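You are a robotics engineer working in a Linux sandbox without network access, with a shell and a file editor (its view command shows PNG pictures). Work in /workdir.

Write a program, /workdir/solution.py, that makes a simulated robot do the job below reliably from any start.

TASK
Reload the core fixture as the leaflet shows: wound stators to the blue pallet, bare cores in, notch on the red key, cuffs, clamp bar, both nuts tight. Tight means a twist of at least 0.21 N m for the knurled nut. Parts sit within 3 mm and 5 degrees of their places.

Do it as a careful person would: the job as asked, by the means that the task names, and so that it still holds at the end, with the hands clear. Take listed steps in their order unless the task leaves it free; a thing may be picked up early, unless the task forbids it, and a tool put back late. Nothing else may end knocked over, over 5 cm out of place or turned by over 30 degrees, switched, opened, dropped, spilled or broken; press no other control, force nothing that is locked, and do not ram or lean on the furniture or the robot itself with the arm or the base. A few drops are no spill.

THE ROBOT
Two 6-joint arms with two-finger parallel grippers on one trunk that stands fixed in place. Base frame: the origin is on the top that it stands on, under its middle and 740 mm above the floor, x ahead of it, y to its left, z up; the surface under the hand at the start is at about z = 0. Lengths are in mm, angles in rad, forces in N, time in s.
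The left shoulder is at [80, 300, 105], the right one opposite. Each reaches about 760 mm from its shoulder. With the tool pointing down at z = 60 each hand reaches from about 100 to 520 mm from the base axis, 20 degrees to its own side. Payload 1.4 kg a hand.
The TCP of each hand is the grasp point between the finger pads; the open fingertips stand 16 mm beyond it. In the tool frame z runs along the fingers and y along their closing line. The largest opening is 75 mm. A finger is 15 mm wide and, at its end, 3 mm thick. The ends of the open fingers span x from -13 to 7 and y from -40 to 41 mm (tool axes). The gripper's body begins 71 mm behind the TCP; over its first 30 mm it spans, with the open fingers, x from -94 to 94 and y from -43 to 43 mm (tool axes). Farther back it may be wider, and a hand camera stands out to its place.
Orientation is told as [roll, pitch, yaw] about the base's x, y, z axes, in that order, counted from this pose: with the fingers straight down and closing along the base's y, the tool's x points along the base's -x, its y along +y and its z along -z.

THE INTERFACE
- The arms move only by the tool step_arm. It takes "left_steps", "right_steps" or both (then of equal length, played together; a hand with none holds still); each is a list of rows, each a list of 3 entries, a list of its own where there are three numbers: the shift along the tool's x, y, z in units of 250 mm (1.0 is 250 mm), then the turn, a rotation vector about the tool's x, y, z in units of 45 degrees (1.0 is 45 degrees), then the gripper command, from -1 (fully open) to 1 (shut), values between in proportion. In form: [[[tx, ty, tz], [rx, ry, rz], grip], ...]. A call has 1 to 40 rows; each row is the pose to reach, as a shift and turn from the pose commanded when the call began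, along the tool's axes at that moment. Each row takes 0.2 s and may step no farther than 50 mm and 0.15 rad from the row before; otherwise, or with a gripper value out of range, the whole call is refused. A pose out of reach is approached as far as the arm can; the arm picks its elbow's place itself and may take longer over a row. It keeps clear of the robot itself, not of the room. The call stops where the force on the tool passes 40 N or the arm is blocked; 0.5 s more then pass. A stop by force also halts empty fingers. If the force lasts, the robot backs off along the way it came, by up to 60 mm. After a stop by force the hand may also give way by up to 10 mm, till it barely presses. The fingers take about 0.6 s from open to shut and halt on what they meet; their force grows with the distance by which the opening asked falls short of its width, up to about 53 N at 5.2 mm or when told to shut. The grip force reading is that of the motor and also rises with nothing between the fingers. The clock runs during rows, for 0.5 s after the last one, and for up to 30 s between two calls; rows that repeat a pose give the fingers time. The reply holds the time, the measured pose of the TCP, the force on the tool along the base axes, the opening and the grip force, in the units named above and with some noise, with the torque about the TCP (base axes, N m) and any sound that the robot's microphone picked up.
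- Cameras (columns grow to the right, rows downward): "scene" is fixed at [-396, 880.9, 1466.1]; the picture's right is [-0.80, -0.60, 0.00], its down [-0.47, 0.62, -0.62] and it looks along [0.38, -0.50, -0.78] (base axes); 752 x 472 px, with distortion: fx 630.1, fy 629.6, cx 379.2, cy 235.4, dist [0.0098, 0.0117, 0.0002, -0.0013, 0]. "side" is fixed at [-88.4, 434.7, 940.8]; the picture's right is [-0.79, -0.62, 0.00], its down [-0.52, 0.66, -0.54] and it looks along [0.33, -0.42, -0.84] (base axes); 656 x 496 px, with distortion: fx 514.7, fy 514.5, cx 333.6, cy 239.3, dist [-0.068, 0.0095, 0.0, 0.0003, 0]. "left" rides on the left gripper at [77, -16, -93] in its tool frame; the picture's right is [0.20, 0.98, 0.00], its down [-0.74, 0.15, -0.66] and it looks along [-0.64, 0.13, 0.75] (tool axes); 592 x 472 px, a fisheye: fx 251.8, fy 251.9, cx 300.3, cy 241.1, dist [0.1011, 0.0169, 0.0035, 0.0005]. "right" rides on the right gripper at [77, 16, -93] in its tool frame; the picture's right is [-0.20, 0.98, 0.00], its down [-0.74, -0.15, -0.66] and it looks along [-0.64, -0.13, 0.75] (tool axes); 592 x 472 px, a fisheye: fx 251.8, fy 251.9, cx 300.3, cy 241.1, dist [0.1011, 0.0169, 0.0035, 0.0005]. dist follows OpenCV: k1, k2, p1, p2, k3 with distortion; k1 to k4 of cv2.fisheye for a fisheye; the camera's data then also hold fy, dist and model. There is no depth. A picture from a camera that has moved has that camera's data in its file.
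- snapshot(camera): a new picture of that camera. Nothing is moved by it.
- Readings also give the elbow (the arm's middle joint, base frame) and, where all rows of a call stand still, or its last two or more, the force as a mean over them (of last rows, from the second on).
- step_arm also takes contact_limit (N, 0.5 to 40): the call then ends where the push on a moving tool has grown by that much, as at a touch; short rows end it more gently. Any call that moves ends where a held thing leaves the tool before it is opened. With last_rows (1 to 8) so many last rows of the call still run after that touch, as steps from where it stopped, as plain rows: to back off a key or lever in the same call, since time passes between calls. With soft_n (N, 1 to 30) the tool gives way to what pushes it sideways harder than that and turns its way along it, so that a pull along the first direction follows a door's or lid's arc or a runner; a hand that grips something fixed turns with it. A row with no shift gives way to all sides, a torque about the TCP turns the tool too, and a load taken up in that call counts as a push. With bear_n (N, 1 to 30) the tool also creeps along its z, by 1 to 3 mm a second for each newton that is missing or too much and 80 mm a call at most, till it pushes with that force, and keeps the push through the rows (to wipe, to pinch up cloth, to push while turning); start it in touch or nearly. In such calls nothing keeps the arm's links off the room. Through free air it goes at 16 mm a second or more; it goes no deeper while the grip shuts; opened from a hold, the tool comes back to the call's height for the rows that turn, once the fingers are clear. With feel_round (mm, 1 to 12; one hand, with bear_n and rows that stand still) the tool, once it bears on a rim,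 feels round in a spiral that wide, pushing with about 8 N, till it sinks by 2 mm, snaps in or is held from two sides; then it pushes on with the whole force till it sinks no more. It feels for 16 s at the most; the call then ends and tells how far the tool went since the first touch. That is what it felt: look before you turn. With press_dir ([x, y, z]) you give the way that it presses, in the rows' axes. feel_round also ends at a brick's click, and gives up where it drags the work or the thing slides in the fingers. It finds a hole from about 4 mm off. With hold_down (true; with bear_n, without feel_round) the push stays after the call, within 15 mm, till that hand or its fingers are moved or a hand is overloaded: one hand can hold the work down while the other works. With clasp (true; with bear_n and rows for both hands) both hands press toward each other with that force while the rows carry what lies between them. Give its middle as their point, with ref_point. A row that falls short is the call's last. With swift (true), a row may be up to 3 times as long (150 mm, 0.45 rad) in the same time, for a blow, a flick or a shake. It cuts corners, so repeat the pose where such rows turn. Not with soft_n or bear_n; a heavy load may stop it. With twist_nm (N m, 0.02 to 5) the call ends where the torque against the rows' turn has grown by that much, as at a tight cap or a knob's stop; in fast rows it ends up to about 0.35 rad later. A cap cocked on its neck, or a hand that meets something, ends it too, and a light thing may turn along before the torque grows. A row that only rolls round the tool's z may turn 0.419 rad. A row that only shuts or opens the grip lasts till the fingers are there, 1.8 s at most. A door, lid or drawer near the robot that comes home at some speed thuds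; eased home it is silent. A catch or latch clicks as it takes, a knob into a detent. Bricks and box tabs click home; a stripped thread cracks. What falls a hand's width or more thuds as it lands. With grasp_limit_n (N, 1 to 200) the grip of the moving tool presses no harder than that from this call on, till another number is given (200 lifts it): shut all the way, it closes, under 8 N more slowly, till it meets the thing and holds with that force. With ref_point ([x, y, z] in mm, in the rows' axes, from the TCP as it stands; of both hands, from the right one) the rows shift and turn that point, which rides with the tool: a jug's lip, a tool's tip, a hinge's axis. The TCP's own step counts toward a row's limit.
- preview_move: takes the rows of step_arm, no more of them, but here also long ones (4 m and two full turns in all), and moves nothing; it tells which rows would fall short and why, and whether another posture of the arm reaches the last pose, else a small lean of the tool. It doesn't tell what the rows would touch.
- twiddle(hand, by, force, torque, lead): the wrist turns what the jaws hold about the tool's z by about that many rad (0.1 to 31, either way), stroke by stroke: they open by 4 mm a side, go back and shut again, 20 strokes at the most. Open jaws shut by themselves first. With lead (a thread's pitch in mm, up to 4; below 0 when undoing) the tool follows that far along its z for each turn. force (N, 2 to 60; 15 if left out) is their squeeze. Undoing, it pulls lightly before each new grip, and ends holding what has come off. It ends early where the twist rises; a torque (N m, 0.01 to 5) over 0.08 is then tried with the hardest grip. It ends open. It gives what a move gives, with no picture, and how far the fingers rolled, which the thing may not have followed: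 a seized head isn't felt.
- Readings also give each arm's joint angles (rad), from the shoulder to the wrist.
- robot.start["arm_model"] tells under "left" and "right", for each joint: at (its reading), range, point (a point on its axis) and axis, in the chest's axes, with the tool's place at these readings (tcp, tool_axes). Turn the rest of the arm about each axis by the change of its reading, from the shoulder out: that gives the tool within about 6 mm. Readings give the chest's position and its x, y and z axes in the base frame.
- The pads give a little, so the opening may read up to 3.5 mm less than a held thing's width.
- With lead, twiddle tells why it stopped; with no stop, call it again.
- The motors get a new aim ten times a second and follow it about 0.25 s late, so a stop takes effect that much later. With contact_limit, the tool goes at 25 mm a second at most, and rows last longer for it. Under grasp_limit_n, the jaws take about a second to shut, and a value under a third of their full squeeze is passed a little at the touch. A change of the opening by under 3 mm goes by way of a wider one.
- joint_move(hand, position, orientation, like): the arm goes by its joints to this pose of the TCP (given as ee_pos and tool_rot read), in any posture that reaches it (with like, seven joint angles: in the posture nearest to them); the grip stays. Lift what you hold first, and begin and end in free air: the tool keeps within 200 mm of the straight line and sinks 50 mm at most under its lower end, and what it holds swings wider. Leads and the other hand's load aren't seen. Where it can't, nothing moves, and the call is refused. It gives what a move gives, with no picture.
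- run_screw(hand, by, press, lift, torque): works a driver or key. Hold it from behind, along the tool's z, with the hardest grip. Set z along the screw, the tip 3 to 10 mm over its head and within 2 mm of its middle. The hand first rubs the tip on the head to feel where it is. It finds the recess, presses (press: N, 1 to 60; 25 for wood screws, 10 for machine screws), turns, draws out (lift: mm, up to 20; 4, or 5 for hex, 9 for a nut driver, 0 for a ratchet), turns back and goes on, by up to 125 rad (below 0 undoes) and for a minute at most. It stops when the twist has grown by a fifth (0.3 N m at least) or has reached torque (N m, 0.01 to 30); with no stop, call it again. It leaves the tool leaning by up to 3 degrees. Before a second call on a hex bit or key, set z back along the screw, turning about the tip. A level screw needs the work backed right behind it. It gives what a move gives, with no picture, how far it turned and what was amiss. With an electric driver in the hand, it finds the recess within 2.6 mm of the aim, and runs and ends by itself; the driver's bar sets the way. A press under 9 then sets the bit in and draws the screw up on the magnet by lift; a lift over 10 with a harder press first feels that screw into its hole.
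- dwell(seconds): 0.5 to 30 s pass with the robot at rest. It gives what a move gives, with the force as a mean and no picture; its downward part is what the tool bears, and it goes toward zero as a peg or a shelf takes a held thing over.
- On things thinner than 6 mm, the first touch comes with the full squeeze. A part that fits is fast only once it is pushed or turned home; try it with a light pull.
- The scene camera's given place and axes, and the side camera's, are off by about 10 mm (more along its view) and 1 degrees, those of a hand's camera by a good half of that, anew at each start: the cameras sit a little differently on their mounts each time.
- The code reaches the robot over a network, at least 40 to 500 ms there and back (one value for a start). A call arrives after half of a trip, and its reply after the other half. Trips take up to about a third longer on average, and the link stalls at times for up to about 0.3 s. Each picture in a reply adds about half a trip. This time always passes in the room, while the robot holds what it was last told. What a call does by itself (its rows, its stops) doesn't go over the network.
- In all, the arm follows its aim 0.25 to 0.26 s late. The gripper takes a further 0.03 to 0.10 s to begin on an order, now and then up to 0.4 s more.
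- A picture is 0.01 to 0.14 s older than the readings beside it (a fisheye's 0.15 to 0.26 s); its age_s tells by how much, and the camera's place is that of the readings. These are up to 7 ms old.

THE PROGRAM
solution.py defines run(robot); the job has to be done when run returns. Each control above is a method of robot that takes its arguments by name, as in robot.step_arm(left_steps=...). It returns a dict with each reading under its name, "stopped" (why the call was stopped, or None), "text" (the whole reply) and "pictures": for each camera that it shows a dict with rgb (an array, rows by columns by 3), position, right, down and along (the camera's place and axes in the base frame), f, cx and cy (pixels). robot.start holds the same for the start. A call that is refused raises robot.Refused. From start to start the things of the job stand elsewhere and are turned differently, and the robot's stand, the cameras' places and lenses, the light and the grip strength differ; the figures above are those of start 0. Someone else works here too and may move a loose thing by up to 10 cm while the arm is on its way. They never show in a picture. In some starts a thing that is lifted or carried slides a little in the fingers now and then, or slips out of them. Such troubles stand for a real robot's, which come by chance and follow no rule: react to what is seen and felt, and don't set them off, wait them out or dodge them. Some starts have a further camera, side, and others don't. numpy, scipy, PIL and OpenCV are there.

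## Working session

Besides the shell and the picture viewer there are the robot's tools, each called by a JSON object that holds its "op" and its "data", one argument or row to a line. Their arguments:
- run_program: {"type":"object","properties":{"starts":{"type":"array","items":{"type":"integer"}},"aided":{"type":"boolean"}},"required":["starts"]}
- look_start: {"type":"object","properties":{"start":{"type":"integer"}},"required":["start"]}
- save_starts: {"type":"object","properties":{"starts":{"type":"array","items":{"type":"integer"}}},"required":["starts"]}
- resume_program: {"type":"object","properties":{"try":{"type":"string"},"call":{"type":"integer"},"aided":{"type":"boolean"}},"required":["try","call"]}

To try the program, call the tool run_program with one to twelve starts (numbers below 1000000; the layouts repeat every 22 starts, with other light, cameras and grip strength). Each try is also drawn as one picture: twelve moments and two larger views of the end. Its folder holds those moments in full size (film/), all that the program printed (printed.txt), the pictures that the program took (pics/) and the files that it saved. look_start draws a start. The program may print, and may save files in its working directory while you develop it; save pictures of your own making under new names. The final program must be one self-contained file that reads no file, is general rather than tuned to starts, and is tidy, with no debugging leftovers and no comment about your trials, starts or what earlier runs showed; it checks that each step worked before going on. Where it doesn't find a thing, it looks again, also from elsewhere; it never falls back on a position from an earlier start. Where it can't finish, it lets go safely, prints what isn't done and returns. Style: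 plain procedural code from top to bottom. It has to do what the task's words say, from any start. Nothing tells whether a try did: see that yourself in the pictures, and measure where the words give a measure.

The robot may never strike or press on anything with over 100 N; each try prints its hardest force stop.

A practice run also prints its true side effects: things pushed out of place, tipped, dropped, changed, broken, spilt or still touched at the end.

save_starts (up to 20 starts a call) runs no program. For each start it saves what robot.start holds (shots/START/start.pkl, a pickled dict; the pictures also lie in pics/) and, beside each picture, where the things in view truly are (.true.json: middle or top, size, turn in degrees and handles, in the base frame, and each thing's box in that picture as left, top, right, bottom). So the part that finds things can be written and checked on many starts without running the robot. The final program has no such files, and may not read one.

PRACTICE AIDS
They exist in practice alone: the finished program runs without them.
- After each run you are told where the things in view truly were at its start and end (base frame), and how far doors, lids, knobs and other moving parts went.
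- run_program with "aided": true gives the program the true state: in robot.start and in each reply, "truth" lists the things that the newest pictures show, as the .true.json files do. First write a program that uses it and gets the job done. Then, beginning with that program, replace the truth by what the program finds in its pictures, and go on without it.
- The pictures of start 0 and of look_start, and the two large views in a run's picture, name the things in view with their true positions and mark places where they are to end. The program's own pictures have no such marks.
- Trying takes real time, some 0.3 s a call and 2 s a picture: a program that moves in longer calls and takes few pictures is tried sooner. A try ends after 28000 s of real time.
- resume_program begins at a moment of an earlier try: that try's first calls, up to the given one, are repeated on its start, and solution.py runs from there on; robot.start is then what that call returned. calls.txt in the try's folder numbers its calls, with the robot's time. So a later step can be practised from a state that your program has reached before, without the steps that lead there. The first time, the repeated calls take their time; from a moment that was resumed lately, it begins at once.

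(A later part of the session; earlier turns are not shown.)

```bash
cd /workdir; cat src/f_motion.py src/g_plan.py
```

```text
# ---------------------------------------------------------------- moving the arms

FRICTION = np.array([0.004, 0.016, 0.014, 0.010, 0.012, 0.011])
STIFFNESS = np.array([80, 80, 80, 10, 10, 10]) * 1000.0
TUCKED = np.array([0.0, -0.1, 1.65, 1.3, np.pi / 2, 0.0])
PARKED = TUCKED - [0.8, 0, 0, 0, 0, 0]
arms = {}


def note_readings(reply):
    for hand in HANDS:
        rot = Rotation.from_euler("xyz", reply[hand + "_tool_rot"]).as_matrix() @ TOOL_DOWN
        arms[hand].update(joints=chain_angles(hand, (np.array(reply[hand + "_ee_pos"]), rot)),
                          width=reply[hand + "_gripper_width"])


def reset_arms(robot):
    """An arm's aim is its commanded joint angles, its way how each joint moved last, from -1 to 1."""
    for hand in HANDS:
        arms[hand] = dict(way=np.zeros(6), opening=75, part=None, hold=None, adrift=True, blocked=[])
    note_readings(robot.start)
    for arm in arms.values():
        arm["aim"] = arm["joints"]


def load_of(hand):
    return SHAPES[arms[hand]["part"]["kind"]]["weight"] if arms[hand]["part"] else 0.0


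def true_joints(hand):
    return corrected(hand, arms[hand]["joints"], arms[hand]["way"], load_of(hand))


def tool_pose(hand):
    return forward(hand, true_joints(hand))[0]


def sag(hand, q):
    """What the joints have to be told beyond their place to bear the held part."""
    return jacobian(hand, q, np.zeros(3))[2] * load_of(hand) / STIFFNESS


def command(robot, hand, aims, pace=30, **options):
    """Plays joint aims in rows no longer than the pace. Gives the reply, or None if the arm was stopped."""
    arm, rows = arms[hand], []
    for start, end in zip([arm["aim"]] + aims, aims):
        (places, rots), _, _ = chain(hand, np.linspace(start, end, 9))
        swing = norm(to_vector(rots[1:] @ np.swapaxes(rots[:-1], 1, 2))).max()
        rows += list(np.linspace(start, end, 2 + int(8 * max(norm(np.diff(places, axis=0)).max() / pace, swing / 0.14)))[1:])
    rows.append(rows[-1])
    for chunk in np.array_split(rows, 1 + len(rows) // 40):
        shifts, rots = compose(invert(chain(hand, arm["aim"])[0]), chain(hand, chunk)[0])
        steps = [[shift.tolist(), spin.tolist(), float(1 - arm["opening"] / 37.5)]
                 for shift, spin in zip(shifts / 250, to_vector(rots) / (np.pi / 4))]
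        reply = robot.step_arm(**{hand + "_steps": steps}, **options)
        note_readings(reply)
        arm["aim"] = chunk[-1]
        if reply["stopped"] or "out of reach" in reply["text"]:
            arm.update(aim=arm["joints"], adrift=True, blocked=arm["blocked"] + [aims[-1]])
            return None
    return reply


def aims_for(hand, route):
    """Joint aims that make up for the joints' errors, their friction and the load along a route."""
    arm, aims = arms[hand], []
    for start, end in zip([true_joints(hand)] + route, route):
        arm["way"] = np.clip(arm["way"] + (end - start) / 0.004, -1, 1)
        aims.append(end - joint_error(hand, end, arm["way"], load_of(hand)) + FRICTION * arm["way"] + sag(hand, end))
    return aims


def follow(robot, hand, route, pace=30, **options):
    return command(robot, hand, aims_for(hand, route), pace, **options)


def wrist_step(hand, hold, goal):
    """The turns of the shoulder and the wrist that bring a held thing to a goal's place and heading."""
    now = compose(tool_pose(hand), hold)
    error = np.r_[goal[0] - now[0], 100 * to_vector(goal[1] @ now[1].T)[2]]
    gains = jacobian(hand, true_joints(hand), hold[0])[[0, 1, 2, 5]] * [0, 1, 0, 1, 1, 1] * [[1], [1], [1], [100]]
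    return np.linalg.solve(gains.T @ gains + 100 * np.eye(6), gains.T @ error)


def jog_aim(hand, step, extra=0.0):
    """An aim that turns some joints by a step and leaves the others to their friction."""
    arm = arms[hand]
    arm["way"] = np.clip(arm["way"] + step / 0.004, -1, 1)
    return arm["joints"] + step + np.sign(step) * (FRICTION + extra) + sag(hand, arm["joints"])


def steer(robot, hand, hold, goal, least):
    """Corrects what is left after a move. The light joints do it, each if it is off by more than its least."""
    extra = np.zeros(6)
    for _ in range(5):
        step, before = wrist_step(hand, hold, goal), arms[hand]["joints"]
        step[abs(step) < least] = 0
        if not step.any():
            return True
        if not command(robot, hand, [jog_aim(hand, step, extra - 0.002)]):
            return False
        extra = (extra + 0.002) * (abs(arms[hand]["joints"] - before) < 0.3 * abs(step))
    return True


def set_opening(robot, hand, opening):
    arms[hand]["opening"] = opening
    command(robot, hand, [arms[hand]["aim"]] * 3)
    return arms[hand]["width"]


def regain_aim(robot, hand):
    """After a stop the commanded pose is known only roughly. This sets it anew, in free air."""
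    arm = arms[hand]
    position, rot = chain(hand, arm["aim"])[0]
    try:
        note_readings(robot.joint_move(hand=hand, position=position.tolist(),
                                       orientation=Rotation.from_matrix(rot @ TOOL_DOWN).as_euler("xyz").tolist()))
        arm["adrift"] = False
    except robot.Refused:
        pass


def lifted(hand, q, height):
    """Joint angles with the tool higher, and leaning outward as far as the arm needs for that."""
    (position, rot), _, axes = forward(hand, q)
    leans, upward = np.arange(0, 0.9, 0.02)[:, None], unit(UP - rot[2, 1] * rot[:, 1])
    options = np.vstack([inverse(hand, (position + height * upward, from_vector(-leans * axes[1]) @ rot)), q])
    return options[np.argmax(np.minimum(joint_room(options), min(0.06, joint_room(q))))]


def gripper_points(hand, width):
    """Points on the fingers, the gripper's body, the camera and the wrist, in the tool frame."""
    finger = []
    for z in (16, 9, 0, -13, -26, -39, -52):
        back = z - 19
        finger += [(x, np.interp(z, (-52, -13, 16), (24, 7, 2)), z) for x in np.linspace(back, 8, 2 - back // 14)]
        finger.append((back, 0, z))
    body = [(x, y, z) for x, z in ((-94, -58), (-62, -58), (-26, -66), (8, -66), (-94, -101)) for y in (-43, 0, 43)]
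    camera = [(x, y - 16 * SIDE[hand], z) for x, z in ((40, -95), (65, -82), (88, -82), (108, -100), (108, -125))
              for y in (-20, 0, 20)]
    wrist = [circle(42, z, WRIST[0], spacing=99)[::2, :3] for z in (-130, -180, -240)]
    return np.vstack([finger_points(np.array(finger), sign, width) for sign in (1, -1)] + [body, camera] + wrist)


def hull_points(kind):
    """Points on the outside of a part."""
    return np.vstack([(circle(outer, z + sign * half, spacing=16) if outer else rectangle(x, y, z + sign * half, 16))[:, :3]
                      for _, _, z, x, y, half, outer, _ in SHAPES[kind]["solids"] for sign in (1, -1)])


def body_room(hand, q, places):
    """How far the points on the tool stay from where the robot stops them short of its own body."""
    y = 300 * SIDE[hand]
    body = placed_solids((np.zeros(3), np.eye(3)), [tube(45, 0, 900), tube(58, 54, 150, x=60, y=y), tube(90, 0, 400, x=60, y=-y),
                                                    box(44, 112, 0, 54, 53, y), box(44, 112, 0, 54, 53, -y)])
    shoulder, elbow = np.moveaxis(forward(hand, q)[1][..., 1:3, None, :], -3, 0)
    along, offset = unit(elbow - shoulder), places - shoulder
    upper_arm = norm(offset - np.clip((offset * along).sum(-1), 0, 264)[..., None] * along) - 30
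    return np.minimum(upper_arm, nearest(places, body, 20)).min(-1)


def crowding(hand, route, points, solids):
    """A cost for the length of a route and for how near the points on the tool come to things."""
    steps = np.vstack([np.linspace(a, b, 2 + int(abs(b - a) @ [12, 12, 10, 7, 5, 4]))[1:] for a, b in zip(route, route[1:])])
    places = carry(forward(hand, steps)[0], points)
    gaps = np.minimum(nearest(places, solids, 30), places[..., 2] - 25 * (room_at(places) < 15)).min(1)
    return (np.maximum(24 - np.minimum(gaps, body_room(hand, steps, places) + 12), 0)**2).sum() / 20 + len(steps) / 5


def travel(robot, hand, goal, opening=None):
    """Takes the arm to these joint angles over whatever is in between."""
    arm = arms[hand]
    if arm["adrift"]:
        regain_aim(robot, hand)
    start, arm["opening"] = true_joints(hand), arm["opening"] if opening is None else opening
    points, solids = gripper_points(hand, max(arm["width"], arm["opening"])), all_solids()
    if arm["part"]:
        points = np.vstack([points, carry(arm["hold"], hull_points(arm["part"]["kind"]))])
    routes = [[start, goal]]
    for height, tuck in ((30, 0), (60, 0), (95, 0), (40, 0.35), (80, 0.35), (40, 0.7), (80, 0.7), (60, 1)):
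        first, last = lifted(hand, start, height), lifted(hand, goal, height)
        inner = [q + tuck * (TUCKED - q) * [0, 1, 1, 1, 1, 0] for q in (first, last)]
        routes.append([start, first, *inner[:2 * bool(tuck)], last, goal])
    return follow(robot, hand, min(routes, key=lambda route: crowding(hand, route, points, solids))[1:])


def park(robot, hand):
    if abs(true_joints(hand)[:4] - PARKED[:4]).max() > 0.15:
        travel(robot, hand, PARKED)


def take_turn(robot, hand, goal, opening):
    """Has the other arm make way, then takes this one to the joint angles."""
    park(robot, HANDS[1 - HANDS.index(hand)])
    return travel(robot, hand, goal, opening)


def rise(robot, hand, height):
    q = true_joints(hand)
    return follow(robot, hand, [lifted(hand, q, share * height) for share in (0.3, 0.6, 1)], 12)


def take_view(robot, hand):
    arm = arms[hand]
    view = make_view(robot.snapshot(camera=hand)["pictures"][hand])
    view.update(hand=hand, joints=arm["joints"], way=arm["way"], load=load_of(hand), width=arm["width"])
    return view


def look(robot, hand):
    """A new view from a hand's camera, which also keeps the arm's calibration true."""
    arm, view = arms[hand], take_view(robot, hand)
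    mask_gripper(view, mount_pose(hand))
    add_colours(view, world[hand])
    held = solids_of(arm["part"]["kind"], compose(tool_pose(hand), arm["hold"])) if arm["part"] else NO_SOLIDS
    view["hits"] = localise(view, np.vstack([held] + [solids_of(part["kind"], part["pose"])
                                                      for part in world["parts"] if not part["hand"]]))
    for part in world["parts"]:
        if part["seat"]:
            part["pose"] = seat_pose(part["seat"])
    return view


# The survey's tool poses for the right arm: bearing and distance from its foot, height, roll, sideways lean.
SURVEY = [(-0.5, 270, 200, -1.9, 0.4), (0.0, 350, 230, -1.9, 0.4), (0.55, 300, 210, -1.9, 0.4), (1.0, 270, 200, -1.9, 0.4),
          (1.1, 250, 200, 1.9, -0.4), (0.5, 330, 230, 1.9, -0.4), (-0.15, 370, 230, 1.9, -0.4), (-0.7, 330, 230, 1.9, -0.4)]


def survey(robot):
    """Views of the whole bench from high up, by one arm after the other."""
    views = []
    for hand in HANDS:
        arms[hand]["opening"] = 75
        follow(robot, hand, [lifted(hand, true_joints(hand), 70)])
        regain_aim(robot, hand)
        follow(robot, hand, [PARKED])
    for hand in HANDS:
        mirror = -SIDE[hand]
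        for bearing, distance, height, roll, lean in SURVEY:
            swing = turn(2, mirror * bearing)
            pose = (swing @ [distance, 0, height] + [60, -300 * mirror, 0],
                    swing @ turn(1, -0.3) @ turn(0, mirror * lean) @ turn(2, mirror * roll) @ TOOL_DOWN)
            follow(robot, hand, [inverse(hand, pose)], 40)
            views.append(take_view(robot, hand))
        follow(robot, hand, [PARKED], 40)
    return views


# ---------------------------------------------------------------- planning

PAD = np.array([0.0, 0.0, 10.0])
YAWS = np.arange(36) * np.pi / 18
PITCHES = np.arange(-12, 13) * 0.1
HANDOVER_COST = 14
COST_LIMIT = 70


def grasps(kind):
    """The tool's poses in a part's frame, by yaw about the part's axis and pitch about the closing line."""
    rot = turn(2, YAWS)[:, None] @ turn(1, PITCHES) @ TOOL_DOWN
    return SHAPES[kind]["grip"] * UP - rot @ PAD, rot


def closeness(places, solids, margins=0.0):
    """A cost that grows steeply as sets of points come near solids, the bench or unknown clutter."""
    gaps = [(gap - margins).min(-1) for gap in distances(places, solids, 25)]
    clutter = (ramp(-room_at(places), -14, -4) * ramp(-places[..., 2], -50, -25)).max(-1)
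    return np.exp(np.minimum(4 - np.array(gaps + [99 + clutter]), 30) / 2.5).sum(0) + 4 * clutter


def tool_costs(hand, tools, opening, solids, spare=0):
    """How hard it is to have the open gripper at each of these poses, with some room to spare."""
    points, q = gripper_points(hand, opening), inverse(hand, tools)
    margins, room = spare + 7 * ramp(-points[:, 2], 0, 60), joint_room(q)
    floor = (carry(tools, points)[..., 2] - margins).min(-1)
    costs, usable = np.full(room.shape, np.inf), (room > 0.05) & (floor > 0)
    if usable.any():
        places = carry((tools[0][usable], tools[1][usable]), points)
        costs[usable] = (closeness(places, solids, margins) + 40 * ramp(-body_room(hand, q[usable], places), -6, 3)
                         + sum(20 * np.exp(-(norm(q[usable] - failed) / 0.35)**2) for failed in arms[hand]["blocked"]))
    return costs + np.exp(np.minimum(4 - floor, 30) / 2.5) + 3 * ramp(-room, -0.3, -0.05)**2 + 4 * (1 + tools[1][..., 2, 2])


def grasp_costs(hand, kind, pose, solids):
    return tool_costs(hand, compose(pose, grasps(kind)), SHAPES[kind]["opening"], solids)


def viewpoint(target, sight, distance):
    """A hand and its joint angles for a clear look at a point from about a direction, and how far off that is."""
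    random, solids, options = np.random.default_rng(0), all_solids(), []
    yaw, pitch, roll, stretch = random.uniform(-1, 1, (4, 1500))
    rot = turn(2, np.pi * yaw) @ turn(1, pitch) @ turn(0, 0.6 * roll) @ TOOL_DOWN
    for hand in HANDS:
        eye, axes = mount_pose(hand)
        ray = rot @ axes @ unit(np.array([0, -0.3, 1]))
        tools = target - distance * (1 + 0.2 * stretch[:, None]) * ray - rot @ eye, rot
        q, off = inverse(hand, tools), np.arccos(np.clip(-ray @ sight, -1, 1))
        costs = tool_costs(hand, tools, 75, solids, 20) + 30 * off**2 + 2 * norm(np.nan_to_num(q) - true_joints(hand))
        options.append((costs.min(), hand, q[costs.argmin()], off[costs.argmin()]))
    cost, *best = min(options, key=lambda option: option[0])
    return best if cost < COST_LIMIT else None


def turned(costs):
    """Grasp costs for each turn of the part about the vertical."""
    return costs[(np.arange(36)[:, None] + np.arange(36)) % 36]


def loose_parts(kind=None):
    return [part for part in world["parts"] if not part["seat"] and kind in (None, part["kind"])]


def gap_between(part, kind, pose):
    return nearest(carry(part["pose"], hull_points(part["kind"])), solids_of(kind, pose)).min()


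def seat_costs(hand, seat, part):
    """Grasp costs at a seat, for each turn of the part that fits it."""
    kind, pose = seat[0], seat_pose(seat)
    blocked = any(gap_between(other, kind, pose) < 0 for other in loose_parts() if other is not part)
    costs = turned(grasp_costs(hand, kind, pose, all_solids(part))) + 6 * PITCHES**2 + 99 * blocked
    costs[np.arange(36) % (36 // SHAPES[kind]["alike"]) > 0] = np.inf
    costs[..., (abs(PITCHES) > 0.01) & (kind == "nut")] = np.inf
    return costs


def free_spots(part, target):
    """Roomy points of the bench, the ones on the way from the part to the target first."""
    points, found = BENCH[65:250:5, 140:640:5].reshape(-1, 3), []
    room = np.minimum(nearest(points + 8 * UP, all_solids(part)), room_at(points))
    merit = np.minimum(room, 95) - 0.08 * (norm(points - part["pose"][0]) + norm(points - target))
    merit[room < SHAPES[part["kind"]]["width"] / 2 + 16] = -np.inf
    while len(found) < 12 and merit.max() > -np.inf:
        found.append(points[merit.argmax()])
        merit[norm(points - found[-1]) < 65] = -np.inf
    return found


def resting(kind, pose):
    """A pose moved up or down till the part just stands on the bench."""
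    return pose[0] - carry(pose, hull_points(kind))[:, 2].min() * UP, pose[1]


def make_plan(part, hand, yaw, pitch, goal, seat, cost):
    position, rot = grasps(part["kind"])
    return dict(part=part, hand=hand, hold=invert((position[yaw, pitch], rot[yaw, pitch])), goal=goal, seat=seat, cost=cost)


def direct_plan(part, picks, seat, places):
    """The best way to take a part straight to a seat."""
    costs = np.array([picks[hand] + places[hand] for hand in HANDS])
    side, spin, yaw, pitch = np.unravel_index(costs.argmin(), costs.shape)
    goal = compose(seat_pose(seat), (np.zeros(3), turn(2, YAWS[spin])))
    return make_plan(part, HANDS[side], yaw, pitch, goal, seat, costs.min())


def indirect_plan(part, picks, target, onward):
    """The best way to stand a part on a free spot, given the grasp costs for its way on from there."""
    kind, solids, best = part["kind"], all_solids(part), dict(cost=np.inf)
    leans = PITCHES[:, None] - PITCHES
    lean_costs = np.where(abs(leans) < 0.45, 40 * leans**2, np.inf)
    for spot in free_spots(part, target):
        pose = spot + SHAPES[kind]["rest"] * UP, np.eye(3)
        there = {hand: turned(grasp_costs(hand, kind, pose, solids)) for hand in HANDS}
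        later = closeness(carry((pose[0], turn(2, YAWS)), hull_points(kind)), solids, 5) + HANDOVER_COST
        if onward:
            later = later + np.min([(there[hand] + onward[hand]).min((1, 2)) for hand in HANDS], 0)
        for hand in HANDS:
            costs = (picks[hand][:, :, None] + lean_costs) + (there[hand] + later[:, None, None])[:, :, None]
            if costs.min() < best["cost"]:
                spin, yaw, pitch, final = np.unravel_index(costs.argmin(), costs.shape)
                rot = turn(2, YAWS[spin] + YAWS[yaw]) @ turn(1, PITCHES[final] - PITCHES[pitch]) @ turn(2, -YAWS[yaw])
                best = make_plan(part, hand, yaw, pitch, resting(kind, (spot, rot)), None, costs.min())
    return best


def pick_costs(part, settled=None):
    """Grasp costs for a part where it lies. A settled hand would rather stay as it is turned."""
    kind, solids = part["kind"], all_solids(part)
    swept = closeness(carry(part["pose"], hull_points(kind))[None] + 25 * UP, solids, -6)[0]
    costs = {hand: grasp_costs(hand, kind, part["pose"], solids) + min(swept, 30) for hand in HANDS}
    if settled:
        likeness = (compose(part["pose"], grasps(kind))[1] * tool_pose(settled)[1]).sum((-1, -2))
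        costs[settled] = costs[settled] - 5 * ramp(likeness, 2.5, 3)
    return costs


def free_seats(kind):
    taken = [part["seat"] for part in world["parts"]]
    return [(kind, number) for number in range(WANTED[kind]) if (kind, number) not in taken]


def plan_part(part, seat, settled=None):
    """The best next move for a part on its way to a seat, or with no seat out of the way."""
    picks = pick_costs(part, settled)
    if not seat:
        return indirect_plan(part, picks, part["pose"][0], None)
    places = {hand: seat_costs(hand, seat, part) for hand in HANDS}
    best = direct_plan(part, picks, seat, places)
    if best["cost"] > HANDOVER_COST + 8 + min(costs.min() for costs in picks.values()):
        onward = {hand: places[hand].min(0) for hand in HANDS}
        best = min(best, indirect_plan(part, picks, seat_pose(seat)[0], onward), key=lambda plan: plan["cost"])
    return best


def easiest_goal(hand, poses):
    """Of many poses for the held part, the one that the hand reaches best, or None."""
    arm = arms[hand]
    costs = tool_costs(hand, compose(poses, invert(arm["hold"])), SHAPES[arm["part"]["kind"]]["opening"], all_solids())
    costs = costs + 40 * tilt_of(poses)**2 + 2 * norm(to_vector(poses[1] @ compose(tool_pose(hand), arm["hold"])[1].T))
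    return (poses[0][costs.argmin()], poses[1][costs.argmin()]) if costs.min() < COST_LIMIT else None


def spare_goal(hand):
    """A pose on a free spot in which the hand can set down the part that it holds, or None."""
    part, pose = arms[hand]["part"], compose(tool_pose(hand), arms[hand]["hold"])
    level = turn(2, -heading_of(pose)) @ tool_pose(hand)[1][:, 1]
    rots = [turn(2, yaw) @ from_vector(lean * level) for yaw in YAWS[::2] for lean in (0, -0.2, 0.2, -0.4, 0.4)]
    poses = [resting(part["kind"], (spot, rot)) for spot in free_spots(dict(part, pose=pose), pose[0]) for rot in rots]
    return easiest_goal(hand, [np.array(column) for column in zip(*poses)]) if poses else None


def choose_move(kind):
    """Pairs the loose parts of a kind with the free seats, and gives the pair that is easiest now."""
    parts, seats = loose_parts(kind), free_seats(kind)
    costs = np.zeros((len(parts), len(seats)))
    for row, part in enumerate(parts):
        picks = pick_costs(part)
        least = min(min(pick.min() for pick in picks.values()), COST_LIMIT)
        for column, seat in enumerate(seats):
            places = {hand: seat_costs(hand, seat, part) for hand in HANDS}
            detour = least + HANDOVER_COST + 8 + min(min(place.min() for place in places.values()), COST_LIMIT)
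            costs[row, column] = min(direct_plan(part, picks, seat, places)["cost"], detour) + 10 * part["misses"]
    row, column = min(zip(*linear_sum_assignment(costs)), key=lambda pair: costs[pair])
    return parts[row], seats[column]
```

```bash
cd /workdir; cat src/e_parts.py
```

```text
# ---------------------------------------------------------------- finding the parts

WANTED = {"stator": 4, "core": 4, "cuff": 4, "bar": 1, "nut": 2}
CELL = 2.0
BENCH = np.dstack(np.meshgrid(np.arange(-30, 690, CELL), np.arange(-780, 780, CELL), [0.0], indexing="ij"))
NO_SOLIDS = np.zeros((0, 17))
ANGLES = np.radians(np.arange(0, 360, 2.5))


def outline(shape, spacing, side=0.12):
    """A round part's edges for an eye on its x side. The side is its radius over the eye's distance."""
    across_x, across_y = side, np.sqrt(1 - side**2)
    return np.vstack([circle(r, z, spacing=spacing) for r, z in shape["rings"]]
                     + [path([(r * across_x, sign * r * across_y, z) for z in ends], spacing)
                        for r, *ends in shape["walls"] for sign in (1, -1)])


def prepare_shapes():
    """For each round part: coloured patches, and how much of them and of its edges shows from each side."""
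    for shape in SHAPES.values():
        if "rings" not in shape:
            continue
        rows = [np.zeros((0, 6))]
        for _, _, z, _, _, half, outer, inner in shape["solids"][shape["painted"]]:
            width = (outer - inner) / 2
            for r, height, outward, upward in ((outer, z, 2 * half, 0), (inner, z, -2 * half, 0),
                                               *[(inner + k * width, z + sign * half, 0, sign * width)
                                                 for k in (0.5, 1.5) for sign in (1, -1)]):
                ring = circle(r, height, spacing=10)
                normal = outward * cross(ring[:, 3:], UP) + upward * UP
                rows.append(np.hstack([ring[:, :3], normal * 2 * np.pi * r / len(ring)]))
        shape["patches"], shape["probes"] = np.vstack(rows), outline(shape, 8)
        solids = placed_solids((np.zeros(3), np.eye(3)), shape["solids"])
        shape["patch_share"], shape["probe_share"] = [], []
        for angle in np.linspace(0, np.pi, 37):
            sight = np.array([np.sin(angle), 0, np.cos(angle)])
            shape["patch_share"].append(np.maximum(shape["patches"][:, 3:] @ sight, 0)
                                        * ~hidden(shape["patches"][:, :3], 220 * sight, solids))
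            shape["probe_share"].append(norm(cross(shape["probes"][:, 3:], sight))
                                        * ~hidden(shape["probes"][:, :3], 220 * sight, solids))


def facing(poses, eye):
    """Round parts turned about their axes till their x faces the eye, and the angle of sight's index."""
    axis, sight = poses[1][..., 2], unit(eye - poses[0] + 1e-3)
    lift = np.clip((axis * sight).sum(-1), -1, 1)
    x = unit(sight - lift[..., None] * axis)
    return (poses[0], np.stack([x, cross(axis, x), axis], -1)), np.rint(np.arccos(lift) * 36 / np.pi).astype(int)


def colour_share(kind, view, poses):
    """The areas of a round part that show its colour in a view, and that should."""
    shape = SHAPES[kind]
    turned, index = facing(poses, view["pose"][0])
    spots = pixels(view, carry(turned, shape["patches"][:, :3]))
    area = np.array(shape["patch_share"])[index] * sample(view["clear"], spots)
    return (area * sample(view[shape["colour"]], spots)).sum(-1) / 255, area.sum(-1)


def part_merit(kind, views, poses):
    shape, merit = SHAPES[kind], 0
    for view in views:
        if "rings" not in shape:
            merit += edge_merit(view, poses, shape["probes"]).sum(1)
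            continue
        turned, index = facing(poses, view["pose"][0])
        merit += (edge_merit(view, turned, shape["probes"]) * np.array(shape["probe_share"])[index]).sum(1)
        if shape["colour"]:
            coloured, whole = colour_share(kind, view, poses)
            merit += np.maximum(coloured - 0.4 * whole, 0.2 * (coloured - 0.4 * whole)) / 25
    return merit


def fit_part(kind, pose, views, solids=NO_SOLIDS, spread=(3, 3, 3, 0.08, 0.08, 0.08), start=None):
    """Fits a part that is thought to be at a pose to the views. Gives its pose and the share of its edges found."""
    shape, prior = SHAPES[kind], np.diag(1 / np.array(spread, float)**2)
    step = difference(start or pose, pose)
    for reach in (2.5, 2, 1.5, 1, 1):
        now, info, pull, seen, hits = nudge(pose, step), prior, -prior @ step, 0, 0
        cover = np.vstack([solids, placed_solids(now, shape["solids"])])
        for view in views:
            eye = view["pose"][0]
            if "rings" in shape:
                side = shape["walls"][0][0] / max(norm(cross(eye - now[0], now[1][:, 2])), 40)
                points, tangents = placed_edges(facing(now, eye)[0], outline(shape, 2.0, side))
            else:
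                points, tangents = placed_edges(now, shape["edges"])
            shown = ~hidden(points, eye, cover)
            weight, push, count, good = match_edges(view, points[shown], tangents[shown], now[0], reach)
            info, pull, seen, hits = info + 0.3 * weight, pull + 0.3 * push, seen + count, hits + good
        step = step + np.linalg.solve(info, pull)
    return nudge(pose, step), hits / max(seen, 40)


def sight_of(view, centre, radius, solids):
    """How well a view shows a ball: the share of it in clear sight, less from afar."""
    points = centre + circle(radius, 0, spacing=99)[:, :3] * np.tile([[1], [0.4]], (6, 1))
    shown = (sample(view["clear"], pixels(view, points)) > 0) & ~hidden(points, view["pose"][0], solids)
    return shown.mean()**2 * min(1, 250 / norm(view["pose"][0] - centre))**2


def votes(views, colour, level):
    """A map of the bench: how much the views agree on a colour, or else on a core's twelve slots."""
    offsets = np.arange(-13, 14) * CELL
    ring = np.hypot(*np.meshgrid(offsets, offsets))
    slots = np.exp(12j * np.arctan2(*np.meshgrid(offsets, offsets))) * ramp(-abs(ring - 20.5), -4.5, -2.5)
    total, weights, points = 0, 0.02, (BENCH + level * UP).astype(np.float32)
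    for view in views:
        local = (points - view["pose"][0].astype(np.float32)) @ view["pose"][1].astype(np.float32)
        spots, distance = project(view, local), norm(local)
        weight = sample(view["clear"], spots) * (300 * (view["pose"][0][2] - level) / distance**2)**2
        if colour:
            value = sample(view[colour], spots) / 255
        else:
            grey = np.log(sample(view["rgb"][..., 1], spots) + 8)
            value = np.hypot(*[cv2.filter2D(grey, -1, part) for part in (slots.real, slots.imag)]) / 25
        total, weights = total + weight * value, weights + weight
    return (total / weights).astype(np.float32)


def peaks(values, count, gap, least):
    """The bench points with the highest values, at least a gap apart."""
    values, found = values.copy(), []
    while len(found) < count and values.max() > least:
        row, col = np.unravel_index(values.argmax(), values.shape)
        found.append(BENCH[row, col])
        cv2.circle(values, (int(col), int(row)), int(gap / CELL), 0, -1)
    return found


def scatter(centre, shifts, tilt, count):
    """Random poses round a point, tilted by up to some angle and turned any way."""
    random = np.random.default_rng(0)
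    rot = turn(2, random.uniform(0, 2 * np.pi, count)) @ turn(1, tilt * random.uniform(0, 1, count))
    return centre + random.normal(size=(count, 3)) * shifts, rot


def best_views(views, centre, radius, solids):
    sights = np.array([sight_of(view, centre + 10 * UP, radius, solids) for view in views])
    return [views[k] for k in np.argsort(-sights)[:4] if sights[k] > max(0.1, 0.25 * sights.max())]


def polar_levels(view, pose, radii, height):
    """Log colours on rings round a part's axis, at each 2.5 degrees, and whether they are in clear sight."""
    points = turn(2, ANGLES)[:, None, :, 0] * radii[:, None] + height * UP
    spots = pixels(view, carry(pose, points))
    return np.log(sample(view["rgb"], spots) + 8), sample(view["clear"], spots)


def red_mark(pose, views):
    """The angle round a core at which its red tooth is, and how clearly that shows."""
    redness = 0
    for view in views:
        levels, clear = polar_levels(view, pose, np.array([19.5, 21, 22.5, 24, 25]), 12.5)
        red = (levels @ [1, -0.5, -0.5]).mean(1)
        redness += clear.min(1) * (red - np.median(red)) / len(views)
    near = (redness.argmax() + np.arange(-4, 5)) % len(ANGLES)
    weights = np.maximum(redness[near] - 0.3 * redness.max(), 0)
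    return np.angle((weights * np.exp(1j * ANGLES[near])).sum()), redness.max()


def lead_marks(pose, view):
    """How clearly the arc of coloured leads shows on the upper end of a stator."""
    levels, clear = polar_levels(view, pose, np.arange(15.5, 24, 0.5), 23.5)
    green = levels @ [-1, 2, -1]
    return median_filter((green[:, 4:] - green[:, :-4]) * clear[:, 2:-2], (25, 1), mode="wrap").max()


def quality(kind, pose, views, edges, least=0.0):
    """From 0 to 1: how well a fitted part agrees with the views. Missing colour lowers it, down to a least share."""
    if kind == "bar":
        return edges
    if kind == "core":
        return edges * (0.6 + 0.4 * ramp(red_mark(pose, views)[1], 0.04, 0.12))
    coloured, whole = np.sum([colour_share(kind, view, pose) for view in views], 0)
    return edges * np.clip(coloured / (0.65 * whole + 1e-9), least, 1)


def headed(kind, pose, views, before):
    """A pose turned about its axis: a core's so that x is at its notch, another round part's as it was before."""
    if kind == "core":
        return pose[0], pose[1] @ turn(2, red_mark(pose, views)[0])
    return pose if kind == "bar" else (pose[0], pose[1] @ turn(2, heading_of(compose(invert(pose), before))))


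def levelled(kind, pose, score, views, solids, least):
    """The part standing level on the bench, if that fits the views about as well as its pose does."""
    rest = SHAPES[kind]["rest"]
    if tilt_of(pose) > 0.4 or pose[0][2] > rest + 9:
        return pose, score
    level = np.r_[pose[0][:2], rest + 0.5], turn(2, heading_of(pose))
    start, _ = evolve(lambda poses: part_merit(kind, views, poses),
                      nudge(level, np.random.default_rng(0).normal(size=(200, 6)) * [3, 3, 1.5, 0, 0, 0]),
                      np.diag([1, 1, 0.5, 0, 0, 0]), 3, 60)
    level, edges = fit_part(kind, level, views, solids, (9, 9, 1.5, 0.004, 0.004, 0.05), start)
    fit = quality(kind, level, views, edges, least)
    return (level, max(score, fit)) if fit > score - 0.06 else (pose, score)


def search_part(kind, centre, views, solids, shifts=(4, 4, 5)):
    """The pose of a round part near a point, and how well it fits."""
    shape = SHAPES[kind]
    views = best_views(views, centre, shape["solids"][0][6], solids)
    if not views:
        return None, 0

    def merit(poses):
        return part_merit(kind, views, poses) - len(views) * np.maximum(shape["rest"] - 2 - poses[0][:, 2], 0)

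    poses = scatter(centre, shifts, {"stator": 1.6, "core": 0.3}.get(kind, 0.7), 1000)
    pose, _ = evolve(merit, poses, np.diag([2.5, 2.5, 3, 0.15, 0.15, 0.15]), 8, 200)
    pose, edges = fit_part(kind, pose, views, solids)
    pose, score = levelled(kind, pose, quality(kind, pose, views, edges), views, solids, 0)
    return headed(kind, pose, views, pose), score


def track_part(kind, pose, views, solids, spread):
    """The pose of a part near where it is thought to be, and how well it fits."""
    spread = np.array(spread, float)

    def merit(poses):
        return part_merit(kind, views, poses) - 0.4 * ((difference(poses, pose) / spread)**2).sum(1)

    steps = np.random.default_rng(0).normal(size=(600, 6)) * spread
    start, _ = evolve(merit, nudge(pose, steps), np.diag(spread / 2), 6, 150)
    found, edges = fit_part(kind, pose, views, solids, spread, start)
    return headed(kind, found, views, pose), quality(kind, found, views, edges, 0.6)


def search_flat(kind, centre, views, shifts, heading, lean=0.0):
    """The pose of a flat-standing thing near a point, by its edges. The heading is a range of angles."""
    random = np.random.default_rng(0)
    poses = (centre + random.normal(size=(1500, 3)) * [*shifts, 0],
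             turn(2, random.uniform(*heading, 1500)) @ turn(1, lean))
    return evolve(lambda poses: part_merit(kind, views, poses), poses, np.diag([3, 3, 0, 0, 0, 0.025]), 6, 150)


def blob(values):
    """The middle and the heading of the long axis of the biggest patch on a map of the bench."""
    _, labels, stats, _ = cv2.connectedComponentsWithStats((values > 0.5).astype(np.uint8))
    if len(stats) < 2 or stats[1:, 4].max() * CELL**2 < 3000:
        return None, 0
    points = BENCH[labels == 1 + stats[1:, 4].argmax()]
    axis = np.linalg.eigh(np.cov(points[:, :2].T))[1][:, 1]
    return points.mean(0), np.arctan2(axis[1], axis[0])


# ---------------------------------------------------------------- what is where

world = {}


def solids_of(kind, pose):
    return placed_solids(pose, SHAPES[kind]["solids"])


def seat_pose(seat):
    kind, number = seat
    return compose(stand_pose(SHAPES[kind]["stand"]), (SHAPES[kind]["seats"][number], np.eye(3)))


def all_solids(without=None):
    """Everything that stands on the bench, but for one part and what is in a hand."""
    parts = [part for part in world["parts"] if part is not without and not part["hand"]]
    return np.vstack([world["fixed"]] + [solids_of(name, stand_pose(name)) for name in belief["stands"]]
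                     + [solids_of(part["kind"], part["pose"]) for part in parts])


def distances(points, solids, reach=1e9):
    """For sets of points: how near each set comes to each solid. Solids beyond the reach are left out."""
    points = points.astype(np.float32)
    flat = points.reshape(-1, 3)
    low, high = flat.min(0), flat.max(0)
    for solid in solids.astype(np.float32):
        axes = solid[8:].reshape(3, 3)
        extent = abs(axes) @ (solid[3:6] + solid[6] * np.array([1, 1, 0])) + reach
        if (solid[:3] - extent < high).all() and (solid[:3] + extent > low).all():
            x, y, z = abs(axes.T @ (flat - solid[:3]).T) - solid[3:6, None]
            side = np.hypot(np.maximum(x, 0), np.maximum(y, 0)) + np.minimum(np.maximum(x, y), 0)
            side = np.maximum(side - solid[6], solid[7] - side) if solid[7] else side - solid[6]
            gap = np.hypot(np.maximum(side, 0), np.maximum(z, 0)) + np.minimum(np.maximum(side, z), 0)
            yield gap.reshape(points.shape[:-1])


def nearest(points, solids, reach=150):
    least = np.full(points.shape[:-1], reach, np.float32)
    for gaps in distances(points, solids, reach):
        np.minimum(least, gaps, out=least)
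    return least


def parts_of(kind):
    return [part for part in world["parts"] if part["kind"] == kind]


def doubt(point):
    """How much better than usual a find has to fit: far from the fixture, or where one has proved false."""
    aside = abs(point[1] - stand_pose("fixture")[0][1])
    return 0.35 * ramp(aside, 480, 520) + 0.12 * sum(norm(point - ghost) < 20 for ghost in world["ghosts"])


def find_bar(views, solids):
    centre, heading = blob(votes(views, "brass", SHAPES["bar"]["level"]))
    if centre is None or not (views := best_views(views, centre, 60, solids)):
        return None, 0
    pose, _ = search_flat("bar", centre, views, (12, 12), heading - np.pi / 2 + np.array([-0.08, 0.08]))
    return fit_part("bar", pose, views, solids, (3, 3, 1, 0.01, 0.01, 0.03))


def find_round_parts(kind, views, solids):
    shape, radius = SHAPES[kind], SHAPES[kind]["solids"][0][6]
    values = votes(views, shape["colour"], shape["level"])
    if shape["colour"]:
        taken = np.vstack([world["fixed"]] + [solids_of(part["kind"], part["pose"]) for part in world["parts"]
                                              if SHAPES[part["kind"]]["colour"] == shape["colour"]])
        values[values > 0.05] *= nearest(BENCH[values > 0.05] + 5 * UP, taken) > 5
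        values = cv2.GaussianBlur(values, (0, 0), 0.6 * radius / CELL)
    centres = peaks(values, WANTED[kind] + 3, 1.6 * radius, 0.14 if shape["colour"] else 0.4)
    return [search_part(kind, centre + (shape["rest"] + 4) * UP, views, solids) for centre in centres
            if all(norm((centre - part["pose"][0])[:2]) > 1.3 * radius for part in parts_of(kind))]


def discover(kind, views):
    """Adds the parts of a kind that the views show and that aren't known yet."""
    found = [find_bar(views, all_solids())] if kind == "bar" else find_round_parts(kind, views, all_solids())
    ranked = sorted([(score - doubt(pose[0]), pose) for pose, score in found if pose], key=lambda item: -item[0])
    for score, pose in ranked:
        apart = all(norm(pose[0] - part["pose"][0]) > 0.65 * SHAPES[kind]["width"] for part in parts_of(kind))
        if score > 0.3 and apart and len(parts_of(kind)) < WANTED[kind]:
            world["parts"].append(dict(kind=kind, pose=pose, score=score, seat=None, hand=None, misses=0, sure=False))


def find_pallet(views):
    centre, _ = blob(votes(views, "blue", 8))
    if centre is None or not (views := best_views(views, centre, 50, NO_SOLIDS)):
        return False
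    pose, _ = search_flat("pallet", centre, views, (4, 4), (-np.pi / 4, np.pi / 4))
    index = STAND_INDEX["pallet"] + np.arange(3)
    belief["mean"][index] = *pose[0][:2], heading_of(pose)
    belief["cov"][index, index] = np.array([3, 3, 0.03])**2
    belief["stands"].append("pallet")
    return fit_part("pallet", pose, views)[1] > 0.35


def find_leaflet(views):
    """The leaflet's board as an obstacle, if one stands beyond the fixture."""
    centre = stand_pose("fixture")[0] + [280, 50, 5]
    views = best_views(views, centre - [60, 0, 0], 110, NO_SOLIDS)
    poses = [search_flat("leaflet", centre + [0, shift, 0], views, (30, 50), (-0.2, 0.2), 0.528) for shift in (-80, 80)]
    pose, merit = max(poses, key=lambda item: item[1])
    return solids_of("leaflet", pose) if merit > 12 else NO_SOLIDS


def map_clutter(views):
    """How far each point of the bench is from anything unknown that shows edges in every view."""
    least = np.full(BENCH.shape[:2], 1e4, np.float32)
    for view in views:
        spots = pixels(view, BENCH + 10 * UP)
        energy = sample(cv2.dilate(norm(view["flow"].astype(np.float32)), np.ones((5, 5))), spots)
        near = (sample(view["clear"], spots) > 0) & (norm(BENCH - view["pose"][0]) < 520)
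        least[near] = np.minimum(least, energy)[near]
    busy = least > 170
    busy[busy] = nearest(BENCH[busy] + 8 * UP, all_solids()) > 12
    world["room"] = cv2.distanceTransform((~busy).astype(np.uint8), cv2.DIST_L2, 5) * CELL


def room_at(points):
    return sample(world["room"], ((points - BENCH[0, 0]) / CELL)[..., 1::-1])


def map_bench(views):
    """Calibrates the arms and finds the stands, the obstacles and the parts."""
    if not calibrate(views):
        return False
    world.update(parts=[], ghosts=[], fixed=placed_solids((np.zeros(3), np.eye(3)), ROBOT_SOLIDS))
    for hand in HANDS:
        own = [view for view in views if view["hand"] == hand]
        world[hand] = np.median([np.median(chroma(view["rgb"])[view["clear"] > 0][::9], 0) for view in own], 0)
    for view in views:
        aim_view(view)
        add_colours(view, world[view["hand"]])
    if not find_pallet(views):
        return False
    belief["cov"] *= 2
    for view in views:
        localise(view)
    dots = [sum(sample(view["red"], pixels(view, carry(stand_pose("fixture"), NESTS + [x, 0, 38]))).sum()
                for view in views) for x in (32.5, -32.5)]
    belief["mean"][STAND_INDEX["fixture"] + 2] += np.pi * (dots[1] > dots[0])
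    world["fixed"] = np.vstack([world["fixed"], find_leaflet(views)])
    for kind in WANTED:
        discover(kind, views)
    map_clutter(views)
    return True
```

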